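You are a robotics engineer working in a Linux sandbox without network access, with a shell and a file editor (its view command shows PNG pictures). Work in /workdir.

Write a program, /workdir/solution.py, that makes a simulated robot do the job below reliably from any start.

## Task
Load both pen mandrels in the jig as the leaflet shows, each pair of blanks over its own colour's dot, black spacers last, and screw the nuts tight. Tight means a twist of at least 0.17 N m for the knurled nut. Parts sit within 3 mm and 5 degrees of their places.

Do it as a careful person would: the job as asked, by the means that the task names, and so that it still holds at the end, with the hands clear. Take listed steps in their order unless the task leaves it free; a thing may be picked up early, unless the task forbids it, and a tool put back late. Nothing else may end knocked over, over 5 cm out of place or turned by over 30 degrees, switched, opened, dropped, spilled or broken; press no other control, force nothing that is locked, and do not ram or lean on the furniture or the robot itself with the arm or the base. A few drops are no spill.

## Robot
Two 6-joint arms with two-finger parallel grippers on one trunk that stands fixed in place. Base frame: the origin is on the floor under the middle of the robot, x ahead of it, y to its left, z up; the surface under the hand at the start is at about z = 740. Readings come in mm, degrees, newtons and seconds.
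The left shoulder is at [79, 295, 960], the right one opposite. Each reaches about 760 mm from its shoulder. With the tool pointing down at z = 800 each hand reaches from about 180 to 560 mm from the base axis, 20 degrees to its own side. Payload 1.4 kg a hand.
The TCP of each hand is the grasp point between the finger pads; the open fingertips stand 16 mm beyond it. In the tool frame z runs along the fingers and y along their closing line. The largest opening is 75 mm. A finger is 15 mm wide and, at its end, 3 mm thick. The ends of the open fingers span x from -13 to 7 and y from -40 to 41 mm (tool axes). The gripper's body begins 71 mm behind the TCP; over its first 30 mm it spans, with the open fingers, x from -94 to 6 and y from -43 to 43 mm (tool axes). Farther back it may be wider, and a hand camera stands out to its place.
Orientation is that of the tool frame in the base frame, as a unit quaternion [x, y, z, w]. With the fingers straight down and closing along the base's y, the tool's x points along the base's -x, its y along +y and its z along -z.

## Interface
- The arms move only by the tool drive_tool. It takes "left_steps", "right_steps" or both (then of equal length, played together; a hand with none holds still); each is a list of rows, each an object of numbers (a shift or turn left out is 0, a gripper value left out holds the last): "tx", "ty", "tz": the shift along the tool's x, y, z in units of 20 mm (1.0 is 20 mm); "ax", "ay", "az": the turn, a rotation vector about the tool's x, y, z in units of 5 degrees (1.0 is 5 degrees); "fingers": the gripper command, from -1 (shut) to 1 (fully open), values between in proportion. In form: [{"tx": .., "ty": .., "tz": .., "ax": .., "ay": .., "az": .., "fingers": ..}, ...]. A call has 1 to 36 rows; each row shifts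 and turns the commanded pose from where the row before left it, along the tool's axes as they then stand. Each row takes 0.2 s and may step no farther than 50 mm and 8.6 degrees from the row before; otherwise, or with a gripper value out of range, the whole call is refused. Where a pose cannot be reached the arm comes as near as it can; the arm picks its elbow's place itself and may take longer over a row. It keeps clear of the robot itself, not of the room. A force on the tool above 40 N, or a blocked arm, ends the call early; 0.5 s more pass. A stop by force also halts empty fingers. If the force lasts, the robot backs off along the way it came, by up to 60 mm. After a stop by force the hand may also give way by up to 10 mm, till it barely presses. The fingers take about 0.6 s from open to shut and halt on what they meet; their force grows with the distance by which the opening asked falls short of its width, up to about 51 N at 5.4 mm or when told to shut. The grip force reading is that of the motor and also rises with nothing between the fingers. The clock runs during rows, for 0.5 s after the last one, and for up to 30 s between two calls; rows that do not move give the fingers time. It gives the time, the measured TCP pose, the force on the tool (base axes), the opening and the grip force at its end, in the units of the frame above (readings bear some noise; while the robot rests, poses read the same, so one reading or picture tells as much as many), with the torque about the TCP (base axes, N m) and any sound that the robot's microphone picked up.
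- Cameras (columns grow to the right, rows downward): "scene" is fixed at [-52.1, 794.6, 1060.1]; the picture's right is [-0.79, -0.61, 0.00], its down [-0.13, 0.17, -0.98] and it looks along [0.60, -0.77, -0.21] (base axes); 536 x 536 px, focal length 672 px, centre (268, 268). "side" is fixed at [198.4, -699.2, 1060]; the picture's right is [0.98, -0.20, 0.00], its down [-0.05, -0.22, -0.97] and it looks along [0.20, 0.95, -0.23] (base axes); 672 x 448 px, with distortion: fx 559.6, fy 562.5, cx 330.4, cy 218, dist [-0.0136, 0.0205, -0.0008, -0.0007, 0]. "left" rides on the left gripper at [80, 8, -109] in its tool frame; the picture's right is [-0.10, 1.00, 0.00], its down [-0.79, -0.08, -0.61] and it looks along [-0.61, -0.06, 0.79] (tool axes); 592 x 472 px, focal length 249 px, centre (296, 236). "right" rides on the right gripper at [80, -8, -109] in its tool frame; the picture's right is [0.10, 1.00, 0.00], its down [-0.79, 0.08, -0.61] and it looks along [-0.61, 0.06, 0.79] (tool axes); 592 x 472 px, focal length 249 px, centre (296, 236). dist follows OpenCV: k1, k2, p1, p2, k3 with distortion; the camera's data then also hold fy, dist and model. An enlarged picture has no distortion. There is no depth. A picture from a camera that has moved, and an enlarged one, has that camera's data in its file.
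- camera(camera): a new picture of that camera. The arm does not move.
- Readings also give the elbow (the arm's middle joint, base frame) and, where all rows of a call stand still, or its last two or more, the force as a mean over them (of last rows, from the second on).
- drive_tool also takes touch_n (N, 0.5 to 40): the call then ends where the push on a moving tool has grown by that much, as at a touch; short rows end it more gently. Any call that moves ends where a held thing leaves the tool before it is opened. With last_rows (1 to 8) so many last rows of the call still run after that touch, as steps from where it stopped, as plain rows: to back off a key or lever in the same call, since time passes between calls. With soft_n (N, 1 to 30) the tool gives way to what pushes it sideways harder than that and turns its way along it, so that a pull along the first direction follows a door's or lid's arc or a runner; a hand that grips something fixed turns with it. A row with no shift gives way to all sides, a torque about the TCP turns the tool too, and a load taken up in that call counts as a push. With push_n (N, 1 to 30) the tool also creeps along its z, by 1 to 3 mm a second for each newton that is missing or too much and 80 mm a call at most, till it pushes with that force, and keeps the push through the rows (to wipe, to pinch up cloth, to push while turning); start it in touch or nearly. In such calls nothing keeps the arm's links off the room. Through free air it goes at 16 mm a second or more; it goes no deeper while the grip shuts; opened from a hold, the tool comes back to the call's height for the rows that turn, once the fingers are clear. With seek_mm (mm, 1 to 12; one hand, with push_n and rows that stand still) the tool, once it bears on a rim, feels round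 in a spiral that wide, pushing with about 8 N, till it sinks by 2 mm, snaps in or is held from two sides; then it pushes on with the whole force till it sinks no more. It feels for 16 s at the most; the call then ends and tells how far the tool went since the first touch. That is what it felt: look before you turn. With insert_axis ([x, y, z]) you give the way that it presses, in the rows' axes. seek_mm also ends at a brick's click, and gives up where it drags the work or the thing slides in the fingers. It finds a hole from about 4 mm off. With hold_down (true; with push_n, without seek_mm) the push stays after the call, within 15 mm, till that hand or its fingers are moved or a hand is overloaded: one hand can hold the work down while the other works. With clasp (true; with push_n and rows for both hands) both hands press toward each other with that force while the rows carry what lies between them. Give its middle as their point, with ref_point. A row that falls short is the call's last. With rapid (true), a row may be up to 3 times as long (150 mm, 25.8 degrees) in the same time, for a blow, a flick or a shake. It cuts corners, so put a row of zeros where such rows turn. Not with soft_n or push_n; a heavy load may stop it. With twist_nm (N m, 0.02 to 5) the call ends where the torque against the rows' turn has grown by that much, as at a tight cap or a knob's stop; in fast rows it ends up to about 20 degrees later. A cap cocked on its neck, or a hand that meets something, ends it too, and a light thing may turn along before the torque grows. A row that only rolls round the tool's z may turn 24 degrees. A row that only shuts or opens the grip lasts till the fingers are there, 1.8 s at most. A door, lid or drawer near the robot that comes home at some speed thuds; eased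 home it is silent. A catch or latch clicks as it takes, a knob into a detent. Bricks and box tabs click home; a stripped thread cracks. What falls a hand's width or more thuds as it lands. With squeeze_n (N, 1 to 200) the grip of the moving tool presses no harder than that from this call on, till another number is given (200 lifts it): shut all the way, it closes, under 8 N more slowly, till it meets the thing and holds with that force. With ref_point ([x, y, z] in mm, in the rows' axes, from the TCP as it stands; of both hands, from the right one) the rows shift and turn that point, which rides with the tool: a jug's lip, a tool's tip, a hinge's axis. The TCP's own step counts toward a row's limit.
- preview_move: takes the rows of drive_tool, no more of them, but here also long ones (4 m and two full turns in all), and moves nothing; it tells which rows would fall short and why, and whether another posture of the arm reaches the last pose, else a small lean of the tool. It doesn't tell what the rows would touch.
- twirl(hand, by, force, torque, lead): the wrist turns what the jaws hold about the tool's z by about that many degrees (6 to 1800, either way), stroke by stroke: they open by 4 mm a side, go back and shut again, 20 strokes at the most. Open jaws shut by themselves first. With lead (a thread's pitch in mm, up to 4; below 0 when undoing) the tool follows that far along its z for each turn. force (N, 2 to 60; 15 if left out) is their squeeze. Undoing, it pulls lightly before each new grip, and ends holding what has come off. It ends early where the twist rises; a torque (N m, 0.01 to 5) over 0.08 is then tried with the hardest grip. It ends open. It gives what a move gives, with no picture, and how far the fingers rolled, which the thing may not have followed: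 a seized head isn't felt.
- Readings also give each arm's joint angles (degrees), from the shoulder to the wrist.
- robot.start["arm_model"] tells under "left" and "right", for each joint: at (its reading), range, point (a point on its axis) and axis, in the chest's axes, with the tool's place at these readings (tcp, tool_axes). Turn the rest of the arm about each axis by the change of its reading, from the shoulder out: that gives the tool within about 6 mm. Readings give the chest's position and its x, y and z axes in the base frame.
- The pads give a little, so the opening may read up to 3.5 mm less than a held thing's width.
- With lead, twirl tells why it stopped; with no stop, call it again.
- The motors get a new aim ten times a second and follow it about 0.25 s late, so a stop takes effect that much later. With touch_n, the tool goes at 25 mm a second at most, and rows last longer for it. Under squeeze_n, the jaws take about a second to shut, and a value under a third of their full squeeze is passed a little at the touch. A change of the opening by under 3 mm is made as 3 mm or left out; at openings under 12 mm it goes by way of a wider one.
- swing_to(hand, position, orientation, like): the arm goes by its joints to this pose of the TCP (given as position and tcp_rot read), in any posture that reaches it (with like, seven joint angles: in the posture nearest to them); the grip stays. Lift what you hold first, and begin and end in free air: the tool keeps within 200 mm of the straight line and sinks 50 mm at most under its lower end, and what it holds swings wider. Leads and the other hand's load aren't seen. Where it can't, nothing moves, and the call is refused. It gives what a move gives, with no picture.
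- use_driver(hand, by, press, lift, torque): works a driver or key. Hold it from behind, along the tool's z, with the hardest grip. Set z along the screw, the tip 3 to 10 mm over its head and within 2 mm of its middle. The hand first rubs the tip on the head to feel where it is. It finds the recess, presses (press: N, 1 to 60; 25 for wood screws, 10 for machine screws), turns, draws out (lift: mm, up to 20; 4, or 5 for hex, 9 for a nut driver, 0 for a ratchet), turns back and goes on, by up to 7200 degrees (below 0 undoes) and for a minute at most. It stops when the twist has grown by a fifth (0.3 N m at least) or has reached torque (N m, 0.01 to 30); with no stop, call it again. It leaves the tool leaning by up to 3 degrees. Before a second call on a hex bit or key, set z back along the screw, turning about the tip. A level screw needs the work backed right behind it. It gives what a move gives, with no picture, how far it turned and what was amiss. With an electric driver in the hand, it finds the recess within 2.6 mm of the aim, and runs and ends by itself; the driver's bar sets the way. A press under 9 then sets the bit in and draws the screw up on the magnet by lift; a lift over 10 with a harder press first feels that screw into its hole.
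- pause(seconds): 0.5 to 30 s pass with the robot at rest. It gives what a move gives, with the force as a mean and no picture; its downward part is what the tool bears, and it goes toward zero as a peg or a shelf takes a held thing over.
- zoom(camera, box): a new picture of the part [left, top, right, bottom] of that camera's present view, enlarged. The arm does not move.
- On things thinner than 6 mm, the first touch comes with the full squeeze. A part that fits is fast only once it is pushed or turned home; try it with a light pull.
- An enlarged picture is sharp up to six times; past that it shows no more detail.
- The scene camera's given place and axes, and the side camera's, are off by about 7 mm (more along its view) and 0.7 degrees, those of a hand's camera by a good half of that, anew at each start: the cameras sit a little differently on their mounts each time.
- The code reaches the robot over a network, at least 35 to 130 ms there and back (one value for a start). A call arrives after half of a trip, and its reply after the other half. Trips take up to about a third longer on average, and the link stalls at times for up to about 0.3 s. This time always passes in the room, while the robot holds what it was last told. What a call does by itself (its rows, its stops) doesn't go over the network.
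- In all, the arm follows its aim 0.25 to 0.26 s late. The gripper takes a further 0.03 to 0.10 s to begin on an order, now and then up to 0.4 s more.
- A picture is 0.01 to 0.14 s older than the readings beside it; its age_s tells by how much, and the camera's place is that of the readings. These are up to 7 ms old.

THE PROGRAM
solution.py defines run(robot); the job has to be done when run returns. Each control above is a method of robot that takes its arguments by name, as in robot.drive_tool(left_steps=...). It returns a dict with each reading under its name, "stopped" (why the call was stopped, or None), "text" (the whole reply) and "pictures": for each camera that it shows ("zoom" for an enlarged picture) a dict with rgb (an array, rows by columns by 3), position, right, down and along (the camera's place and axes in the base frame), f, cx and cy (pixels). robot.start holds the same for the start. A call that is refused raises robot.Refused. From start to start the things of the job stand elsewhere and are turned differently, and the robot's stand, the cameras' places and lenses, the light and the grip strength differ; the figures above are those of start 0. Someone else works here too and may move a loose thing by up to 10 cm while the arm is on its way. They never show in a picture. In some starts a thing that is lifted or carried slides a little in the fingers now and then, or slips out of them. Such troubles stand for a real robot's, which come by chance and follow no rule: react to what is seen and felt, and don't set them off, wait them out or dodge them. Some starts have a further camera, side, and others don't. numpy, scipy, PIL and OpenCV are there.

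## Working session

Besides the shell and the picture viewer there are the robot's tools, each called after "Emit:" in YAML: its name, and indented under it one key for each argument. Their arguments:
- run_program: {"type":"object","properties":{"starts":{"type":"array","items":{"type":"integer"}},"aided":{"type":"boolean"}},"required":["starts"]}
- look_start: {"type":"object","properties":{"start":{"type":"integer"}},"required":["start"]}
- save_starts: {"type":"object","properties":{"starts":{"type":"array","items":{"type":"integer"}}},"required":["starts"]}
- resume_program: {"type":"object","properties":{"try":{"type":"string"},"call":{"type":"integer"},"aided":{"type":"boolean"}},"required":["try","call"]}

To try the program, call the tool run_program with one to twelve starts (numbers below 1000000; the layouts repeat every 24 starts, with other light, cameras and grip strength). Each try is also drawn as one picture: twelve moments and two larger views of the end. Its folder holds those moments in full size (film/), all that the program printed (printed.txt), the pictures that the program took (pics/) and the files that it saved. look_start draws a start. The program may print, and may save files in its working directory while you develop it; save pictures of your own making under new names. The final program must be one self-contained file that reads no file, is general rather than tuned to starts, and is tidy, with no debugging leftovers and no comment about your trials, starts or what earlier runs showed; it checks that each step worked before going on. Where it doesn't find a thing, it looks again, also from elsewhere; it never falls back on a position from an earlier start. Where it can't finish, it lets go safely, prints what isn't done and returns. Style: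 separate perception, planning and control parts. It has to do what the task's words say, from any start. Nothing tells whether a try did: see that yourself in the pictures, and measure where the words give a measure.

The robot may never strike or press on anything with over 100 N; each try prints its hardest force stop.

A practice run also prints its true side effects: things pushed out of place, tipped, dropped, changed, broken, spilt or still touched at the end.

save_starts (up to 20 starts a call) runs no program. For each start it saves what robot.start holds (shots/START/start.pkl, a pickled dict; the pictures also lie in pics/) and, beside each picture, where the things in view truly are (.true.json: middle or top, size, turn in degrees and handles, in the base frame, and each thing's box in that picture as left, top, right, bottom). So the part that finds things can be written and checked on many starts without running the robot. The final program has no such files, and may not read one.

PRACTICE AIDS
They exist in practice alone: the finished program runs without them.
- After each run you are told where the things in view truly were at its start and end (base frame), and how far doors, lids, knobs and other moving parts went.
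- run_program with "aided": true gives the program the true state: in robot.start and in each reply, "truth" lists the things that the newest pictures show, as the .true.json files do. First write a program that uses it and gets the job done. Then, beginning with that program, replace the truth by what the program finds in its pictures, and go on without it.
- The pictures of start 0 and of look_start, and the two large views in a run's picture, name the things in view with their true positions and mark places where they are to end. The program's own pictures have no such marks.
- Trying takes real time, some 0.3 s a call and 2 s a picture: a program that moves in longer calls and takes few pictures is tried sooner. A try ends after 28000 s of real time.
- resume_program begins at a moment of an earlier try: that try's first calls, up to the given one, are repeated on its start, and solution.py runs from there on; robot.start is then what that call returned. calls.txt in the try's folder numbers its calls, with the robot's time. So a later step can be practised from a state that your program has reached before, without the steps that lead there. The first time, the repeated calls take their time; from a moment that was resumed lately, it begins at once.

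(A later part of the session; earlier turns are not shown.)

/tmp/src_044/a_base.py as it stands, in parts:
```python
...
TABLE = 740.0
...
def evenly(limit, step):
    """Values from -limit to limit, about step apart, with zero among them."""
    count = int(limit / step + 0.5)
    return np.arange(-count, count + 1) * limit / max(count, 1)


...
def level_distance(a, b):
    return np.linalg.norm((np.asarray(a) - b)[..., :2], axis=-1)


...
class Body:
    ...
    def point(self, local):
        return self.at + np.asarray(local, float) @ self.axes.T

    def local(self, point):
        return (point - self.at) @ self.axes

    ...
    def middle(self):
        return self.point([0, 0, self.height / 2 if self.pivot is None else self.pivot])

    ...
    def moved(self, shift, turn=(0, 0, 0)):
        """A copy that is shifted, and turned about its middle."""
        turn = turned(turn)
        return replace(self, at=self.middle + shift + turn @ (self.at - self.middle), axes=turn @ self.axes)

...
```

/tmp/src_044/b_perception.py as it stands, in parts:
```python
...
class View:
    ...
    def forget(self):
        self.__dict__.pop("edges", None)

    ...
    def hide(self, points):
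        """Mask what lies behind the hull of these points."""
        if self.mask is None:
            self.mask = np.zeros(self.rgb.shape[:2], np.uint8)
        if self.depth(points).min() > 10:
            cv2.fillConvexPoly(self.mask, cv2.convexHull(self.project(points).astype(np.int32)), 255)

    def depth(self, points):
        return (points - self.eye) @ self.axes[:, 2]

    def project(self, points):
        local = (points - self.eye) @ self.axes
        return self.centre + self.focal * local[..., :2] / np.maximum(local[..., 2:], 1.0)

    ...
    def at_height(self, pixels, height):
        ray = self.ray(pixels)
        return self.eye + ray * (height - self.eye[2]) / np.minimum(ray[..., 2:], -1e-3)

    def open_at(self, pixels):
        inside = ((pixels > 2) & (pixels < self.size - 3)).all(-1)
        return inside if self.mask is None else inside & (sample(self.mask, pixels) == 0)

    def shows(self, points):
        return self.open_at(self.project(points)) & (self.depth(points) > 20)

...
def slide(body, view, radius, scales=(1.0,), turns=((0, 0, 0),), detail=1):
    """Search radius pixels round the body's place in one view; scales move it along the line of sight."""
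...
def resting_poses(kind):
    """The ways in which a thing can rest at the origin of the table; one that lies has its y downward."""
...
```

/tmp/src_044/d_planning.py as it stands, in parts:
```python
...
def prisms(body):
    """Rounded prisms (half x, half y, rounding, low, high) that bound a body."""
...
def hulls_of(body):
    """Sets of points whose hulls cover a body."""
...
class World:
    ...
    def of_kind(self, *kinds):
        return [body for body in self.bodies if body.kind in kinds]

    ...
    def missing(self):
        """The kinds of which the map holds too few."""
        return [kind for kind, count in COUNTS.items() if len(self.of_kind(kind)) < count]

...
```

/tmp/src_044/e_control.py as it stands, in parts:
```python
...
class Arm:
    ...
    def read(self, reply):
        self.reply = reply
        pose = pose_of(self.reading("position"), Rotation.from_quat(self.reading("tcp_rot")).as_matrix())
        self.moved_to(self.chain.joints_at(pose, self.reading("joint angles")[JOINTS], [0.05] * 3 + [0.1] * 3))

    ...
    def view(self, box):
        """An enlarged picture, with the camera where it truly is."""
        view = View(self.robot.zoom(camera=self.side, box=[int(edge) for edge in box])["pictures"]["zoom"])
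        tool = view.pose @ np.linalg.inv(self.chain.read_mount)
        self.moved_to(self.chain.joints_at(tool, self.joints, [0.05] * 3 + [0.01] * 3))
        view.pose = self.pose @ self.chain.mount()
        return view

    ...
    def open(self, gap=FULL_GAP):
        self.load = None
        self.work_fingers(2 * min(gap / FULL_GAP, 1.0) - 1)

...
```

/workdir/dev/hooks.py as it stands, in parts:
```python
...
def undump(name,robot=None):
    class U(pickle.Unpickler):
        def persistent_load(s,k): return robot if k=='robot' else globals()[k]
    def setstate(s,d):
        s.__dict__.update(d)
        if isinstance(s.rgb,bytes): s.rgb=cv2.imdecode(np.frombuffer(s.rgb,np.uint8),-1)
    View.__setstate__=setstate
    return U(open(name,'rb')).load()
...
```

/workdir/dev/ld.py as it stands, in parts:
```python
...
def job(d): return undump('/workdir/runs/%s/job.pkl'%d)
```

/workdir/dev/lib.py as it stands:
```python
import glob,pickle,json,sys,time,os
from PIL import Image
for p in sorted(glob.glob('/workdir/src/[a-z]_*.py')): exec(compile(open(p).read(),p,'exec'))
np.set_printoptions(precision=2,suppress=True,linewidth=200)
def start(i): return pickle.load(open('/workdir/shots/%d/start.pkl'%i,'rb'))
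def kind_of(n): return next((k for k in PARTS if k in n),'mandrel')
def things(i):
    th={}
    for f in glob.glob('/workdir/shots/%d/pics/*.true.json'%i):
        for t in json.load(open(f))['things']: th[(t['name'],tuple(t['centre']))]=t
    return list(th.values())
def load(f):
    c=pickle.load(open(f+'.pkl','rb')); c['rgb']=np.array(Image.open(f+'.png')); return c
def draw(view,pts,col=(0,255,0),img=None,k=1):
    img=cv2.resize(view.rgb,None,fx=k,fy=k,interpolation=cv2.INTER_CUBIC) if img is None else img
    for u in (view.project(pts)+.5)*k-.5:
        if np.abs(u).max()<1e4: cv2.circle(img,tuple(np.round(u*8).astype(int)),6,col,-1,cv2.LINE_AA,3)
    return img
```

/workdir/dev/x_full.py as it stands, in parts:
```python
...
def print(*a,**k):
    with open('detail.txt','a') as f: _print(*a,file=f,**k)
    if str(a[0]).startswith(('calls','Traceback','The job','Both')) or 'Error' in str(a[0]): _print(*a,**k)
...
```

```bash
cd /workdir; cat src/c_calibration.py; cat dev/x_full.py dev/x_inject.py dev/x_k1.py dev/ld.py dev/build.py
```

```text
# ======================================================================================
# Calibration: where the arms truly are, from what their cameras see
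# ======================================================================================

JOINTS = [0, 1, 3, 4, 5, 6]
LINK_MASSES = np.array([0.0, 1.3, 1.0, 0.4, 0.4, 0.7])
TURN_WEIGHT = np.array([1, 1, 1, 3.5, 3.5, 3.5])        # weighs mm against degrees
FINGERTIP = np.array([5.0, 39.0, 14.0])                 # as the camera sees it, in the open hand

# An arm's errors: joint offsets, sag per N m, gear play, the pose of its foot and of its camera.
OFFSET, SAG, PLAY, FOOT, MOUNT = (slice(6 * k, 6 * k + 6) for k in range(5))
USUAL_ERRORS = np.array([0, 0, 0, 0, 0, 0,
                         0, 0.04, 0, 0.28, 0.6, 0,
                         -0.15, -0.04, 0, -0.03, -0.07, -0.05,
                         0, 0, 0, 0, -0.8, 0,
                         0, 0, 0, 0, 0, 0])
ERROR_SPREAD = np.array([0.8, 0.8, 1, 3, 2.5, 3.5,
                         0.001, 0.03, 0.12, 0.3, 0.5, 0.1,
                         0.02, 0.03, 0.03, 0.04, 0.04, 0.04,
                         3, 3, 5, 0.4, 0.6, 0.3,
                         3.5, 3.5, 3.5, 0.3, 0.3, 0.3])


class Chain:
    """An arm's kinematics, as its motors read it and as it truly stands."""

    def __init__(self, start, side):
        model = start["arm_model"][side]
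        chest = pose_of(start["chest position"], np.transpose(start["chest axes"]))
        self.zero, limits, points, hinges = (np.array(model[key], float)[JOINTS]
                                             for key in ("at", "range", "point", "axis"))
        self.limits = limits + [4, -4]
        self.limits[2, 0] = 24                           # keeps the elbow bent
        self.points, self.hinges = carried(chest, points), unit(hinges @ chest[:3, :3].T)
        self.tool = chest @ pose_of(model["tcp"], turned(turn_of(np.transpose(model["tool_axes"]))))
        self.lens = View(start["pictures"][side])
        self.read_mount = np.linalg.inv(self.tool) @ self.lens.pose
        self.twists = np.zeros((6, 4, 4))
        self.twists[:, :3, :3] = np.cross(np.eye(3), self.hinges[:, None])
        self.twists[:, :3, 3] = np.cross(self.points, self.hinges)
        p = self.points
        self.mass_points = np.array([p[0], (p[1] + p[2]) / 2, (p[2] + p[3]) / 2, p[4], p[5],
                                     carried(self.tool, np.array([[-35.0, 0, -100]]))[0]])
        self.errors = USUAL_ERRORS.copy()

    def read_links(self, joints):
        """How each link has moved from where the arm's model gives it."""
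        angle = np.radians(joints - self.zero)[..., None, None]
        links = np.eye(4) + np.sin(angle) * self.twists + (1 - np.cos(angle)) * (self.twists @ self.twists)
        for i in range(1, 6):
            links[..., i, :, :] = links[..., i - 1, :, :] @ links[..., i, :, :]
        return links

    @staticmethod
    def riding(links, points, weight=1.0):
        """One point on each link, or with weight 0 one direction."""
        return (links[..., :3, :3] @ points[..., None])[..., 0] + weight * links[..., :3, 3]

    def loads(self, joints):
        """The torque of the arm's weight on each joint."""
        links = self.read_links(joints)
        outward = np.triu(np.ones((6, 6))) * LINK_MASSES
        moments = (outward @ self.riding(links, self.mass_points)
                   - outward.sum(1)[:, None] * self.riding(links, self.points))
        return (np.cross(moments, -9.81e-3 * UP) * self.riding(links, self.hinges, 0)).sum(-1)

    def links(self, joints, play=0.0, errors=None):
        errors = self.errors if errors is None else errors
        true = joints + errors[..., OFFSET] + errors[..., SAG] * self.loads(joints) + errors[..., PLAY] * play
        lean = turned(errors[..., FOOT][..., 3:])
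        foot = pose_of(errors[..., FOOT][..., :3] + self.points[0] - lean @ self.points[0], lean)
        return foot[..., None, :, :] @ self.read_links(true)

    def read_pose(self, joints):
        return self.read_links(joints)[..., 5, :, :] @ self.tool

    def pose(self, joints, play=0.0, errors=None):
        return self.links(joints, play, errors)[..., 5, :, :] @ self.tool

    def mount(self, errors=None):
        shift, turn = np.split((self.errors if errors is None else errors)[..., MOUNT], 2, -1)
        return self.read_mount @ pose_of(shift, turned(turn))

    def jacobian(self, links, point=(0, 0, 0)):
        """Shift of a point of the tool, and its turn, for a degree of each joint."""
        hinges = self.riding(links, self.hinges, 0)
        arms = carried(links[..., 5, :, :] @ self.tool, np.array([point], float)) - self.riding(links, self.points)
        return np.swapaxes(np.concatenate([np.radians(np.cross(hinges, arms)), hinges], -1), -1, -2)

    def solve(self, goals, near=None, rounds=14):
        """Joint readings that put the true tool at the goals, and which of them get there."""
        joints = np.zeros(goals.shape[:-2] + (6,)) + (self.guess(goals) if near is None else near)
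        limits = np.minimum(self.limits[:, 0], joints), np.maximum(self.limits[:, 1], joints)
        for _ in range(rounds):
            links = self.links(joints)
            miss = difference(goals, links[..., 5, :, :] @ self.tool) * TURN_WEIGHT
            if np.abs(miss).max() < 0.01:
                break
            slope = self.jacobian(links) * TURN_WEIGHT[:, None]
            across = np.swapaxes(slope, -1, -2)
            step = np.linalg.solve(across @ slope + 0.01 * np.eye(6), across @ miss[..., None])[..., 0]
            step /= np.maximum(1, np.abs(step).max(-1, keepdims=True) / 25)
            joints = np.clip(joints + step, *limits)
        return joints, np.abs(miss).max(-1) < 0.2

    def guess(self, goals):
        wrists = carried(goals, np.array([[-43.0, 0, -165]]))[..., 0, :]
        swing = wrap(bearing(wrists - self.points[0]) - bearing(self.points[3] - self.points[0]))
        joints = np.zeros(swing.shape + (6,)) + [0, 25, 95, 20, 90, 0]
        joints[..., 0] = self.zero[0] + swing * self.hinges[0, 2]
        return joints

    def joints_at(self, pose, joints, trust):
        """Joint readings, made finer by a read pose whose six figures are good to trust."""
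        slope = self.jacobian(self.read_links(joints)) / np.c_[trust]
        miss = difference(pose, self.read_pose(joints)) / trust
        return joints + np.linalg.solve(slope.T @ slope + np.eye(6) / 0.1 ** 2, slope.T @ miss)


@dataclass(eq=False)
class Shot:
    """A wide view from a hand, with the parts found in it as (kind, pixel, score, yaw)."""
    chain: Chain
    joints: np.ndarray
    play: np.ndarray
    view: View
    sightings: list

    def place_camera(self):
        self.view.pose = self.chain.pose(self.joints, self.play) @ self.chain.mount()

    def part(self, index):
        kind, pixel, score, yaw = self.sightings[index]
        half = PARTS[kind][1] / 2
        return Body(kind, self.view.at_height(pixel, TABLE + half) - half * UP, yawed(yaw), score)


def align(shot, known):
    """Turn a shot's camera so that the parts it sees fall on those known before."""
    seen = [shot.part(i) for i in range(len(shot.sightings))]
    if not seen or not known:
        return
    rays, goals = (unit(np.array([part.middle for part in parts]) - shot.view.eye) for parts in (seen, known))
    alike = np.array([[a.kind == b.kind for b in known] for a in seen])
    turns = np.stack(np.meshgrid(*[np.arange(-10.0, 10.1)] * 3), -1).reshape(-1, 3)
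    apart = 2 - 2 * (rays @ np.swapaxes(turned(turns), 1, 2)) @ goals.T
    merit = (alike * np.exp(-apart / np.radians(1.6) ** 2)).max(2).sum(1) - (turns ** 2).sum(1) / 150
    if merit.max() > 1.8:
        shot.view.pose = pose_of(shot.view.eye, turned(turns[merit.argmax()]) @ shot.view.axes)


def gather(shots, tolerance):
    """Group the sightings by the part that they show: (part, [(shot, index), ...])."""
    groups = []
    for shot in shots:
        for index in range(len(shot.sightings)):
            part = shot.part(index)
            apart = [level_distance(part.at, other.at) if other.kind == part.kind and members[-1][0] is not shot
                     else np.inf for other, members in groups]
            if min(apart, default=np.inf) < tolerance:
                other, members = groups[int(np.argmin(apart))]
                members.append((shot, index))
                other.at = other.at + (part.at - other.at) / len(members)
                other.score += part.score
            else:
                groups.append((part, [(shot, index)]))
    return groups


def adjust(chains, shots, groups, fingertips):
    """Fit the arms' errors to the sightings; returns the median miss in pixels."""
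    groups = [group for group in groups if len(group[1]) > 1]
    seen = [(shots.index(shot), k, *shot.sightings[i][1]) for k, (_, members) in enumerate(groups)
            for shot, i in members]
    seen = np.array(seen).reshape(-1, 4)
    which, mark = seen[:, :2].astype(int).T
    size = len(USUAL_ERRORS)
    middles = [part.middle for part, _ in groups]
    usual = np.concatenate([USUAL_ERRORS] * len(chains) + middles)
    spread = np.concatenate([ERROR_SPREAD] * len(chains) + [[50, 50, 0.2]] * len(groups))
    values = np.concatenate([chain.errors for chain in chains] + middles)

    def pixels(cameras, points, view):
        local = ((points - cameras[..., :3, 3])[..., None, :] @ cameras[..., :3, :3])[..., 0, :]
        return view.centre + view.focal * local[..., :2] / local[..., 2:]

    def misses(trials):
        points, found = trials[:, size * len(chains):].reshape(len(trials), -1, 3), []
        for k, chain in enumerate(chains):
            own = [i for i, shot in enumerate(shots) if shot.chain is chain]
            if not own:
                continue
            errors, view, rows = trials[:, None, size * k:size * (k + 1)], shots[own[0]].view, np.isin(which, own)
            joints, play = np.array([shots[i].joints for i in own]), np.array([shots[i].play for i in own])
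            cameras = (chain.pose(joints, play, errors) @ chain.mount(errors))[:, np.searchsorted(own, which[rows])]
            found.append(pixels(cameras, points[:, mark[rows]], view) - seen[rows, 2:])
            if fingertips.get(chain) is not None:
                found.append(pixels(chain.mount(errors), FINGERTIP * [[1, -1, 1], [1, 1, 1]], view)
                             - fingertips[chain])
        return np.concatenate(found, 1)

    miss = np.zeros((0, 2))
    for scale in (40, 20, 8, 4, 2, 2):
        trials = misses(values + np.vstack([np.zeros(len(values)), np.diag(spread * 1e-3)]))
        miss, slope = trials[0], (trials[1:] - trials[0]).reshape(len(values), -1) * 1e3
        trust = np.repeat(1 / (1 + (miss ** 2).sum(1) / scale ** 2), 2)
        values = values - spread * np.linalg.solve((slope * trust) @ slope.T + np.eye(len(values)),
                                                   (slope * trust) @ miss.ravel() + (values - usual) / spread)
    for k, chain in enumerate(chains):
        chain.errors = values[size * k:size * (k + 1)]
    for shot in shots:
        shot.place_camera()
    return float(np.median(np.linalg.norm(miss, axis=1))) if len(miss) else np.inf
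VERBOSE[0]=0
_print=print
def print(*a,**k):
    with open('detail.txt','a') as f: _print(*a,file=f,**k)
    if str(a[0]).startswith(('calls','Traceback','The job','Both')) or 'Error' in str(a[0]): _print(*a,**k)
_take,_screw,_step,_review=Job.take,Worker.screw_down,Job.step,Survey.review
def take(s,T):
    r=T.arm.robot; print('  >',T.body.kind,T.body.at[:2].round(),T.arm.side[0],'tilt',T.grip.tilt,'lean',T.grip.lean,'askew',T.grip.askew,'az',T.taking,T.leaving,'cost %.1f'%T.cost,T.goal.at[:2] if isinstance(T.goal,Body) else T.goal and T.goal.colour,'call',r.n,'see',SEEN[0],'t %.0f'%r.t); _take(s,T)
def screw_down(s,*a):
    r=s.arm.robot; print('  > screw',s.arm.side[0],a[1].tilt,a[2],'call',r.n,'see',SEEN[0],'t %.0f'%r.t); _screw(s,*a)
SETB=[0]
def step(s):
    try: _step(s)
    except (Trouble,Hopeless):
        SETB[0]+=1; r=s.arms[0].robot; print('   !%d'%SETB[0],' '.join(f.name for f in traceback.extract_tb(__import__('sys').exc_info()[2])[2:]),'call',r.n,'see',SEEN[0],'gap',[a.gap for a in s.arms]); snap(r,'setback%d'%SETB[0]); raise
def review(s,*a):
    try: _review(s,*a)
    finally:
        print('   review',len(s.shots),[(b.kind,b.middle.round(),b.lying,round(b.yaw),round(b.score,2)) for b in s.world.bodies[-1:]],s.world.missing()); dump(s.shots,'review%d.pkl'%SETB[0])
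Job.take,Worker.screw_down,Job.step,Survey.review=take,screw_down,step,review
_run=run
def run(robot):
    robot=Counter(robot); J=[]; init=Job.__init__; t=time.time()
    def keep(s,*a): J.append(s); init(s,*a)
    Job.__init__=keep
    try: _run(robot)
    except Exception: print(traceback.format_exc()[-900:])
    snap(robot,'end')
    dump(J[0],'job.pkl'); dump([l for l in LOG if l[0]!='see'],'log.pkl')
    for l in LOG:
        if l[0]=='see': l[4].rgb=np.ascontiguousarray(l[4].rgb)
    dump([l for l in LOG if l[0]=='see'],'sees.pkl')
    print('calls',robot.n,'setbacks',SETB[0],'t %.0f'%robot.t,'real %.0f'%(time.time()-t),[len(s.bodies) for s in J[0].world.stacks],[s.tight for s in J[0].world.stacks])
# lets go of held things on purpose, to practise finding them again
KINDS={'mandrel':2,'steel':1,'yellow':1,'purple':0,'brass':1,'spacer':1,'nut':1}
INJ={'left':None,'rng':None}
_take3=Job.take
def take3(s,T):
    if INJ['rng'] is None: INJ['rng']=np.random.default_rng(int(abs(s.arms[0].robot.start['left_position'][0])*10)+SEED)
    INJ['left']=None; _take3(s,T)
    if KINDS[T.body.kind]>0 and isinstance(T.goal,Stack):
        KINDS[T.body.kind]-=1; INJ['left']=int(INJ['rng'].integers(8,36) if T.body.kind=='mandrel' else INJ['rng'].integers(2,26))
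Job.take=take3
_rec=Job.recover
def rec(s): INJ['left']=None; return _rec(s)
Job.recover=rec
_drive=Arm.drive
SEED=0
def drive(s,aims,**o):
    if INJ['left'] is None or s.load is None or o: return _drive(s,aims,**o)
    if len(aims)<=INJ['left']:
        INJ['left']-=len(aims); return _drive(s,aims,**o)
    k=max(INJ['left'],1); INJ['left']=None; _drive(s,aims[:k])
    topple=s.load.kind=='mandrel' and KINDS['mandrel']==0 and TOPPLE
    print('   INJECT',s.load.kind,s.pose[:3,3].round(),'call',s.robot.n,'topple' if topple else '')
    if topple:
        s.straight(pose_of(s.pose[:3,3]+60*UP,s.pose[:3,:3]@turned([0,INJ['rng'].choice([-12,12]),INJ['rng'].choice([-14,14])])))
        s.read(s.robot.drive_tool(**{s.side+'_steps':[{'fingers':.5},{},{},{}]}))
    else: s.read(s.robot.drive_tool(**{s.side+'_steps':[{'fingers':2*(s.gap+7)/75-1}]}))
    s.read(s.robot.drive_tool(**{s.side+'_steps':[{'fingers':-1.}]}))
    if s.gap<2: raise Stopped('the held thing left (on purpose)')
    if len(aims)>k: _drive(s,aims[k:])
Arm.drive=drive
TOPPLE=True
KINDS.update(mandrel=0,steel=3,yellow=1,purple=1,brass=1,spacer=1,nut=1); Job.MOST_SETBACKS=40
exec(open('/workdir/dev/lib.py').read()); _l=locate,find_pinched; exec(open('/workdir/dev/hooks.py').read()); locate,find_pinched=_l
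def job(d): return undump('/workdir/runs/%s/job.pkl'%d)
import sys,glob
parts=sorted(glob.glob('/workdir/src/[a-z]_*.py'))
s='\n'.join(open(p).read().rstrip('\n')+'\n' for p in parts)
for extra in sys.argv[1:]:
    s+='\n\n'+open('/workdir/dev/%s.py'%extra).read()
open('/workdir/solution.py','w').write(s)
compile(s,'solution.py','exec'); print(len(s.splitlines()),'lines')
```

```bash
cd /workdir; cat > /tmp/v.py <<'E'
exec(open('/workdir/dev/ld.py').read())
cases=[('041_start25','review1',[465,-59,813]),('041_start31','review3',[396,-45,754]),('041_start47','review2',[497,19,754])]
rows=[]
for d,r,p in cases:
    shots=undump('/workdir/runs/%s/%s.pkl'%(d,r)); p=np.array(p,float); J=job(d)
    print(d,len(shots),J.world.missing(),J.world.jig.local(p).round(), [ (k,int(s.view.shows(p[None])[0] if s.view.mask is None else s.view.open_at(s.view.project(p)[None])[0])) for k,s in enumerate(shots)][:3])
    ims=[]
    for s in shots:
        v=s.view; px=v.project(p)
        if (px>40).all() and (px<v.size-40).all():
            pad=cv2.copyMakeBorder(v.rgb,110,110,110,110,cv2.BORDER_CONSTANT)
            ims.append(pad[int(px[1]):int(px[1])+220,int(px[0]):int(px[0])+220])
    print(len(ims)); ims=(ims+[np.zeros((220,220,3),np.uint8)]*7)[:7]
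    rows.append(np.hstack(ims))
cv2.imwrite('/tmp/a.png',np.vstack(rows)[...,::-1])
E
python3 /tmp/v.py
```

```text
041_start25 24 ['steel'] [-21. -55.  73.] [(0, 0), (1, 0), (2, 0)]
7
041_start31 24 ['steel'] [-33.  -3.  14.] [(0, 0), (1, 0), (2, 0)]
9
041_start47 24 ['steel'] [-44. -29.  14.] [(0, 0), (1, 0), (2, 0)]
9
```

View /tmp/a.png

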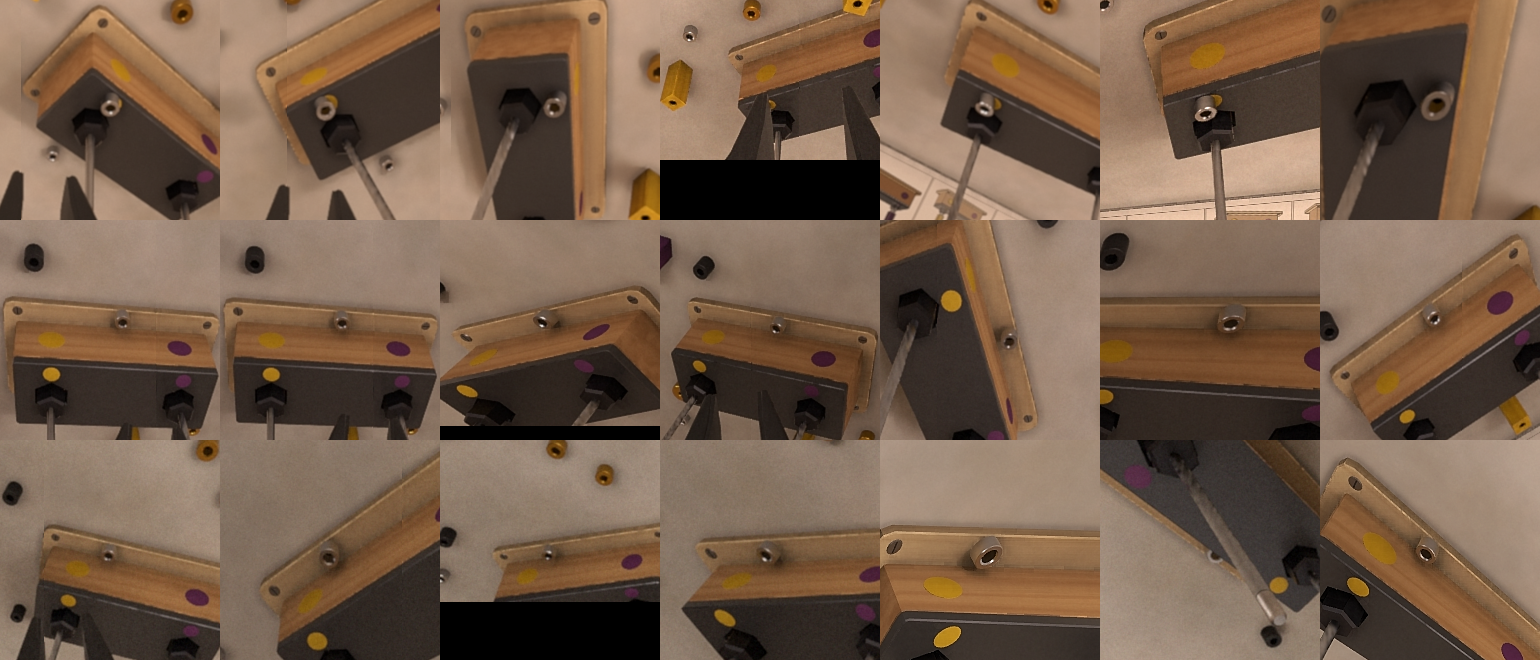

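```bash
cd /workdir; cat > dev/ev_perch.py <<'E'
exec(open('/workdir/dev/ld.py').read())
cases=[('041_start25','review1',[465,-59,813]),('041_start31','review3',[396,-45,754]),('041_start47','review2',[497,19,754])]
def floor_at(world, place):
    return TABLE + max([high for body in world.of_kind("jig", "rack") for x, y, _, _, high in prisms(body)
                        if (np.abs(body.local(place)[:2]) < [x, y]).all()], default=0)
def perched(kind, world, view, poses):
    found=[]
    for fixture in world.of_kind('jig','rack'):
      for x,y,_,_,high in prisms(fixture):
        for seed in product(evenly(x-8,30),evenly(y-8,30)):
            place=fixture.point([*seed,high]); 
            if not view.shows(place) or floor_at(world,place)!=TABLE+high: continue
            for pose in poses:
                b=slide(pose.moved(place),view,min(17*view.focal/view.depth(place),40))
                b=b.moved(view.at_height(view.project(b.middle),place[2]+pose.middle[2])-b.middle)
                found.append(b)
    return sorted(found,key=lambda b:-b.score)
for d,r,p in cases:
    shots=undump('/workdir/runs/%s/%s.pkl'%(d,r)); p=np.array(p,float); J=job(d); W=J.world
    print(d)
    for k,s in enumerate(shots):
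        v=s.view; v.mask=None; v.forget()
        for b in W.bodies:
            if b.kind not in('jig','rack'):
                for h in hulls_of(b): v.hide(h)
        vis=bool(v.shows(p)); t=time.time()
        P=resting_poses('steel')
        out=[]
        for poses in (P[-1:],P[:-1:3]):
            f=perched('steel',W,v,poses); 
            tr=[b for b in f if level_distance(b.middle,p)<9]; fa=[b for b in f if level_distance(b.middle,p)>=14]
            out.append('true %.2f false %s'%(tr[0].score if tr else 0,' '.join('%.2f'%b.score for b in fa[:3])))
        if f: print('  ',k,vis,'d %.0f'%np.linalg.norm(p-v.eye),' | '.join(out),'%.1fs'%(time.time()-t))
E
python3 dev/ev_perch.py
```

```text
041_start25
   0 True d 389 true 0.53 false 0.66 0.64 0.51 | true 0.45 false 0.64 0.63 0.60 0.4s
   1 False d 368 true 0.24 false 0.48 0.45 0.45 | true 0.39 false 0.65 0.61 0.60 1.0s
   2 False d 464 true 0.00 false 0.35 | true 0.00 false 0.36 0.34 0.34 0.1s
   3 True d 356 true 0.76 false 0.71 0.68 0.51 | true 0.55 false 0.65 0.57 0.55 0.5s
   4 False d 486 true 0.00 false 0.47 0.47 0.46 | true 0.00 false 0.63 0.59 0.59 0.9s
   5 False d 475 true 0.00 false 0.39 0.39 0.36 | true 0.00 false 0.57 0.55 0.54 0.7s
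   6 False d 502 true 0.00 false 0.49 0.47 0.46 | true 0.00 false 0.56 0.55 0.55 0.5s
   7 False d 777 true 0.00 false 0.35 0.31 0.30 | true 0.00 false 0.36 0.32 0.32 0.1s
   9 False d 445 true 0.23 false 0.51 0.47 0.46 | true 0.18 false 0.69 0.65 0.61 0.6s
   10 False d 333 true 0.00 false 0.39 0.37 0.32 | true 0.00 false 0.51 0.50 0.45 0.5s
   13 False d 486 true 0.00 false 0.34 0.31 0.31 | true 0.00 false 0.49 0.45 0.43 0.2s
   14 False d 670 true 0.00 false 0.43 0.35 0.32 | true 0.00 false 0.48 0.45 0.44 0.1s
   15 False d 428 true 0.21 false 0.35 0.35 0.32 | true 0.25 false 0.54 0.53 0.50 0.5s
   17 False d 289 true 0.00 false 0.53 0.52 0.38 | true 0.00 false 0.61 0.57 0.56 0.7s
   18 True d 322 true 0.82 false 0.66 0.62 0.54 | true 0.58 false 0.63 0.60 0.60 0.8s
   21 False d 550 true 0.00 false 0.54 0.44 0.43 | true 0.00 false 0.52 0.52 0.50 0.8s
041_start31
   0 True d 462 true 0.13 false 0.49 0.46 0.46 | true 0.33 false 0.63 0.61 0.57 0.5s
   1 False d 380 true 0.00 false 0.54 0.43 0.42 | true 0.00 false 0.65 0.60 0.59 0.8s
   2 True d 464 true 0.00 false 0.43 0.42 0.42 | true 0.10 false 0.61 0.56 0.54 0.5s
   3 False d 381 true 0.00 false 0.44 0.43 0.42 | true 0.24 false 0.53 0.50 0.49 0.6s
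   4 False d 568 true 0.00 false 0.44 0.43 0.43 | true 0.00 false 0.68 0.68 0.67 0.5s
   5 True d 604 true 0.00 false 0.65 0.63 0.63 | true 0.39 false 0.61 0.59 0.59 0.5s
   6 True d 491 true 0.14 false 0.41 0.39 0.35 | true 0.14 false 0.56 0.54 0.53 0.4s
   7 False d 478 true 0.00 false 0.45 0.45 0.41 | true 0.00 false 0.64 0.61 0.58 0.4s
   10 True d 523 true 0.00 false 0.72 0.70 0.45 | true 0.26 false 0.59 0.59 0.58 0.1s
   11 True d 426 true 0.00 false 0.72 0.66 0.62 | true 0.36 false 0.58 0.55 0.54 0.5s
   13 False d 707 true 0.00 false 0.46 0.40 0.39 | true 0.00 false 0.61 0.61 0.58 0.2s
   14 False d 539 true 0.00 false 0.48 0.45 0.44 | true 0.00 false 0.53 0.53 0.53 0.3s
   15 True d 444 true 0.13 false 0.35 0.34 0.33 | true 0.45 false 0.55 0.51 0.48 0.4s
   18 True d 467 true 0.00 false 0.43 0.40 0.40 | true 0.35 false 0.58 0.57 0.53 0.5s
   20 True d 576 true 0.00 false 0.62 0.61 0.50 | true 0.28 false 0.65 0.65 0.63 0.7s
   21 False d 401 true 0.00 false 0.32 0.29 0.27 | true 0.00 false 0.59 0.57 0.53 0.2s
   23 True d 510 true 0.00 false 0.65 0.62 0.54 | true 0.33 false 0.66 0.66 0.61 0.9s
041_start47
   0 True d 474 true 0.36 false 0.38 0.38 0.36 | true 0.35 false 0.54 0.51 0.48 0.4s
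   1 True d 402 true 0.56 false 0.51 0.47 0.45 | true 0.52 false 0.60 0.57 0.57 0.9s
   2 True d 540 true 0.36 false 0.45 0.39 0.39 | true 0.30 false 0.64 0.64 0.60 0.4s
   3 True d 497 true 0.55 false 0.51 0.49 0.44 | true 0.45 false 0.69 0.67 0.64 0.8s
   4 True d 453 true 0.69 false 0.49 0.39 0.39 | true 0.51 false 0.52 0.50 0.45 0.5s
   5 True d 669 true 0.55 false 0.53 0.42 0.41 | true 0.45 false 0.57 0.48 0.43 0.1s
   7 False d 372 true 0.40 false 0.43 0.36 0.33 | true 0.48 false 0.52 0.50 0.49 0.6s
   9 True d 530 true 0.00 false 0.39 0.38 0.23 | true 0.20 false 0.49 0.44 0.37 0.1s
   10 True d 434 true 0.27 false 0.52 0.50 0.48 | true 0.41 false 0.59 0.59 0.56 0.6s
   11 False d 515 true 0.00 false 0.50 0.49 0.49 | true 0.00 false 0.62 0.60 0.59 0.9s
   12 True d 597 true 0.65 false 0.62 0.37 0.37 | true 0.55 false 0.60 0.50 0.49 0.3s
   13 True d 747 true 0.54 false 0.48 0.46 0.45 | true 0.45 false 0.50 0.42 0.42 0.1s
   14 True d 449 true 0.58 false 0.40 0.40 0.39 | true 0.43 false 0.68 0.67 0.60 0.6s
   17 False d 490 true 0.00 false 0.41 0.37 0.37 | true 0.00 false 0.60 0.58 0.55 0.3s
   18 True d 517 true 0.00 false 0.42 0.37 0.36 | true 0.32 false 0.55 0.52 0.50 0.2s
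   19 False d 443 true 0.00 false 0.42 0.41 0.41 | true 0.00 false 0.65 0.64 0.64 0.5s
   21 True d 601 true 0.56 false 0.51 0.49 0.47 | true 0.40 false 0.67 0.62 0.58 0.2s
   22 True d 426 true 0.75 false 0.57 0.56 0.56 | true 0.56 false 0.58 0.57 0.56 0.8s
   23 False d 371 true 0.00 false 0.55 0.46 0.43 | true 0.00 false 0.61 0.58 0.57 0.4s
```

```bash
cd /workdir; cat dev/x_nut.py; cat dev/hooks.py; for s in 25 31 47 29; do tail -1 runs/041_start$s/calls.txt; done; cat dev/sub.py
```

```text
def tell(robot,what):
    r=robot.camera(camera='right'); print(what,[(t['centre'],t['yaw'],t['tilt']) for t in r['truth'] if 'nut' in t['name'] and t['centre'][2]>800],[(t['centre']) for t in r['truth'] if 'spacer' in t['name']], robot.last['right_position'],robot.last['right_wrist_force'])
def run(robot):
    robot,J=resumed(robot,'041_start35/job.pkl'); W=J.world
    for a in J.arms:
        a.robot=robot; a.read(robot.start); a.aim=a.joints; a.command=a.chain.read_pose(a.joints); a.load=None
    arm=J.arms[1]; w=Worker(arm,W); stack=[s for s in W.stacks if s.colour=='yellow'][0]
    tell(robot,'start')
    nut=Body('nut',stack.bodies[0].point([0,0,223.5])); tool=WRENCH_GRIPS[1].tool(W.jig.yaw+90.)
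    arm.open(NUT_GAP); arm.travel(arm.reach(shifted(nut.pose@tool,-STAND_OFF*forward(tool))))
    nut=w.look(nut,8,least=.3).body; arm.straight(nut.pose@tool); arm.settle(nut.pose@tool,1.5,2.,2.)
    arm.shut(22); tell(robot,'shut')
    arm.nod(-4); tell(robot,'up4'); arm.nod(-4); tell(robot,'up8'); arm.nod(-4); tell(robot,'up12')
    for k in range(7):
        arm.nod(2); tell(robot,'down%d'%(2*k+2))
    arm.open(NUT_GAP); tell(robot,'open')
import pickle, os, time, io, glob, traceback, json
from PIL import Image
np.set_printoptions(precision=2,suppress=True,linewidth=200)
class Counter:
    def __init__(s,robot): s.__dict__.update(robot=robot,n=0,start=robot.start,Refused=robot.Refused,t=robot.start['time_s'],truth=robot.start.get('truth'),last=robot.start)
    def __getattr__(s,k):
        f=getattr(s.robot,k)
        def g(*a,**kw):
            s.n+=1; r=f(*a,**kw); s.t=r.get('time_s',s.t)
            if 'left_position' in r:
                s.last=r; h='left' if 'left_steps' in kw or kw.get('hand')=='left' else 'right'; rows=kw.get(h+'_steps',())
                if k!='camera': open('readings.txt','a').write('%d %.1f %s %s n%d %s p%s F%s T%s gap %.1f g %.0f %s %s\n'%(s.n,s.t,k[:5],h[0],len(rows),{a:b for a,b in kw.items() if a in('rapid','twist_nm','squeeze_n','touch_n','soft_n','push_n')} or '',np.round(r[h+'_position'],1),np.round(r[h+'_wrist_force'],0),np.round(r[h+'_torque'],2),r[h+'_finger_gap'],r[h+'_gripper_force'],r.get('stopped') or '',{a:b for a,b in r.items() if not a.startswith(('left','right','chest')) and a not in('text','pictures','time_s','stopped','truth')} or ''))
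            if any('out of reach' in q for q in r) or 'short' in r.get('text',''): open('readings.txt','a').write('TEXT '+r['text'][:900].replace('\n',' | ')+'\n')
            if r.get('truth'): s.truth=r['truth']
            return r
        return g
NAMES=('Fix','Body','View','Shot','Chain','World','Arm','Survey','Job','Transfer','Grip','Stack','Worker','Lookout')
class P(pickle.Pickler):
    def persistent_id(s,o):
        if type(o).__name__=='Counter': return 'robot'
        if type(o).__name__=='function' and o.__name__ in globals(): return o.__name__
        if isinstance(o,type) and o.__name__ in NAMES : return o.__name__
    def reducer_override(s,o):
        if type(o).__name__ in NAMES and not isinstance(o,type):
            import copyreg
            d={k:v for k,v in o.__dict__.items() if k!='edges'}
            if 'rgb' in d: d['rgb']=cv2.imencode('.png',d['rgb'])[1].tobytes()
            return copyreg._reconstructor,(type(o),object,None),d
        return NotImplemented
def dump(o,name):
    with open(name,'wb') as f: P(f).dump(o)
def undump(name,robot=None):
    class U(pickle.Unpickler):
        def persistent_load(s,k): return robot if k=='robot' else globals()[k]
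    def setstate(s,d):
        s.__dict__.update(d)
        if isinstance(s.rgb,bytes): s.rgb=cv2.imdecode(np.frombuffer(s.rgb,np.uint8),-1)
    View.__setstate__=setstate
    return U(open(name,'rb')).load()
VERBOSE=[1]; LOG=[]; SEEN=[0]
def _wrap():
    global locate,find_pinched
    g,t,l,fp=Arm.glide,Arm.tap,locate,find_pinched
    def glide(s,way,*a,**k):
        b=s.joints; g(s,way,*a,**k); LOG.append(('glide',s.side,b,np.array(way),s.aim,s.joints,s.chain.loads(s.joints),s.load.kind if s.load else None,s.bias(s.joints)))
    def tap(s,w):
        b=s.joints; st=s.stiction.copy(); t(s,w); LOG.append(('tap',s.side,b,w,st,s.joints,s.chain.loads(b),s.load.kind if s.load else None,s.bias(s.joints)))
    def loc(body,view,*a,**k): return show(l(body,view,*a,**k),body,view,a,k)
    def pin(body,p,h,view,*a): return show(fp(body,p,h,view,*a),body,view,(p,h,*a),{'pinched':1})
    def show(f,body,view,a,k):
        if os.getcwd().count('/runs/') or os.path.exists('pics'):
            img=view.rgb.copy()
            for u in view.project(contour(f,view.eye,3)[0]):
                if np.abs(u).max()<1e4: cv2.circle(img,tuple(np.round(u*8).astype(int)),6,(0,255,0),-1,cv2.LINE_AA,3)
            img=np.ascontiguousarray(img[::-1,::-1]); cv2.putText(img,'%s %.2f'%(f.kind,f.score),(5,460),0,.7,(255,0,0),2)
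            if VERBOSE[0]: print('  see',SEEN[0]+1,f.kind,f.middle-body.middle,turn_of(f.axes@body.axes.T).round(1),'%.2f'%f.score)
            SEEN[0]+=1; Image.fromarray(img).save('see_%03d.jpg'%SEEN[0],quality=88); v=copy(view); v.forget(); LOG.append(('see',SEEN[0],body,f,v,a,k))
        return f
    Arm.glide,Arm.tap,locate,find_pinched=glide,tap,loc,pin
_wrap()
def snap(robot,name,cam='scene',box=None):
    p=(robot.zoom(camera=cam,box=box)['pictures']['zoom'] if box else robot.camera(camera=cam)['pictures'][cam]); Image.fromarray(np.asarray(p['rgb'])).save(name+'.png')
def resumed(robot,path):
    """state saved by an earlier try"""
    robot=Counter(robot); return robot,undump('/workdir/runs/'+path,robot)
def draw(view,pts,col=(0,255,0),img=None,k=1):
    img=cv2.resize(view.rgb,None,fx=k,fy=k,interpolation=cv2.INTER_CUBIC) if img is None else img
    for u in (view.project(pts)+.5)*k-.5:
        if np.abs(u).max()<1e4: cv2.circle(img,tuple(np.round(u*8).astype(int)),6,col,-1,cv2.LINE_AA,3)
    return img
390 662.4 s camera
557 855.3 s camera
437 734.2 s camera
698 1181.6 s camera
import glob
def sub(key,a,b,n=1):
    path=glob.glob('/workdir/src/%s_*.py'%key)[0] if len(key)==1 else key
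    s=open(path).read(); assert a in s,(path,a); open(path,'w').write(s.replace(a,b,n))
def between(key,a,b,new):
    path=glob.glob('/workdir/src/%s_*.py'%key)[0] if len(key)==1 else key
    s=open(path).read(); i=s.index(a); j=s.index(b,i) if b else len(s); open(path,'w').write(s[:i]+new+s[j:])
```

```bash
cd /workdir; cat > /tmp/v.py <<'E'
exec(open('/workdir/dev/ld.py').read())
cases=[('041_start25',[465,-59,813],25),('041_start31',[396,-45,754],31),('041_start47',[497,19,754],47)]
for d,p,st in cases:
    J=job(d); W=J.world; p=np.array(p,float)
    T=things(st)
    print(d,'map jig',W.jig.at.round(1),round(W.jig.yaw,1),[(t['name'],t.get('centre'),t.get('yaw'),t.get('size')) for t in T if 'jig' in t['name'] or 'rack' in t['name']])
    print([ (b.kind,b.at.round(1),round(b.yaw,1)) for b in W.of_kind('rack')])
E
python3 /tmp/v.py; cat dev/lib.py | head -40; grep -n "true" runs/041_start31/printed.txt | head; tail -32 runs/041_start31/printed.txt
```

```text
041_start25 map jig [486.9  -4.3 740.2] -0.7 []
[('rack', array([519.6, 245.3, 740. ]), np.float64(-1.5))]
041_start31 map jig [428.4 -40.8 740.3] 1.4 []
[('rack', array([453.1, 211.8, 740. ]), np.float64(-175.6))]
041_start47 map jig [540.8  47.9 740.2] -0.1 []
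[('rack', array([571.3, 297.5, 740. ]), np.float64(179.8))]
import glob,pickle,json,sys,time,os
from PIL import Image
for p in sorted(glob.glob('/workdir/src/[a-z]_*.py')): exec(compile(open(p).read(),p,'exec'))
np.set_printoptions(precision=2,suppress=True,linewidth=200)
def start(i): return pickle.load(open('/workdir/shots/%d/start.pkl'%i,'rb'))
def kind_of(n): return next((k for k in PARTS if k in n),'mandrel')
def things(i):
    th={}
    for f in glob.glob('/workdir/shots/%d/pics/*.true.json'%i):
        for t in json.load(open(f))['things']: th[(t['name'],tuple(t['centre']))]=t
    return list(th.values())
def load(f):
    c=pickle.load(open(f+'.pkl','rb')); c['rgb']=np.array(Image.open(f+'.png')); return c
def draw(view,pts,col=(0,255,0),img=None,k=1):
    img=cv2.resize(view.rgb,None,fx=k,fy=k,interpolation=cv2.INTER_CUBIC) if img is None else img
    for u in (view.project(pts)+.5)*k-.5:
        if np.abs(u).max()<1e4: cv2.circle(img,tuple(np.round(u*8).astype(int)),6,col,-1,cv2.LINE_AA,3)
    return img
The job is not done: a thing is not found again (steel).
calls 557 setbacks 4 t 855 real 558 [1, 1] [False, False]
```

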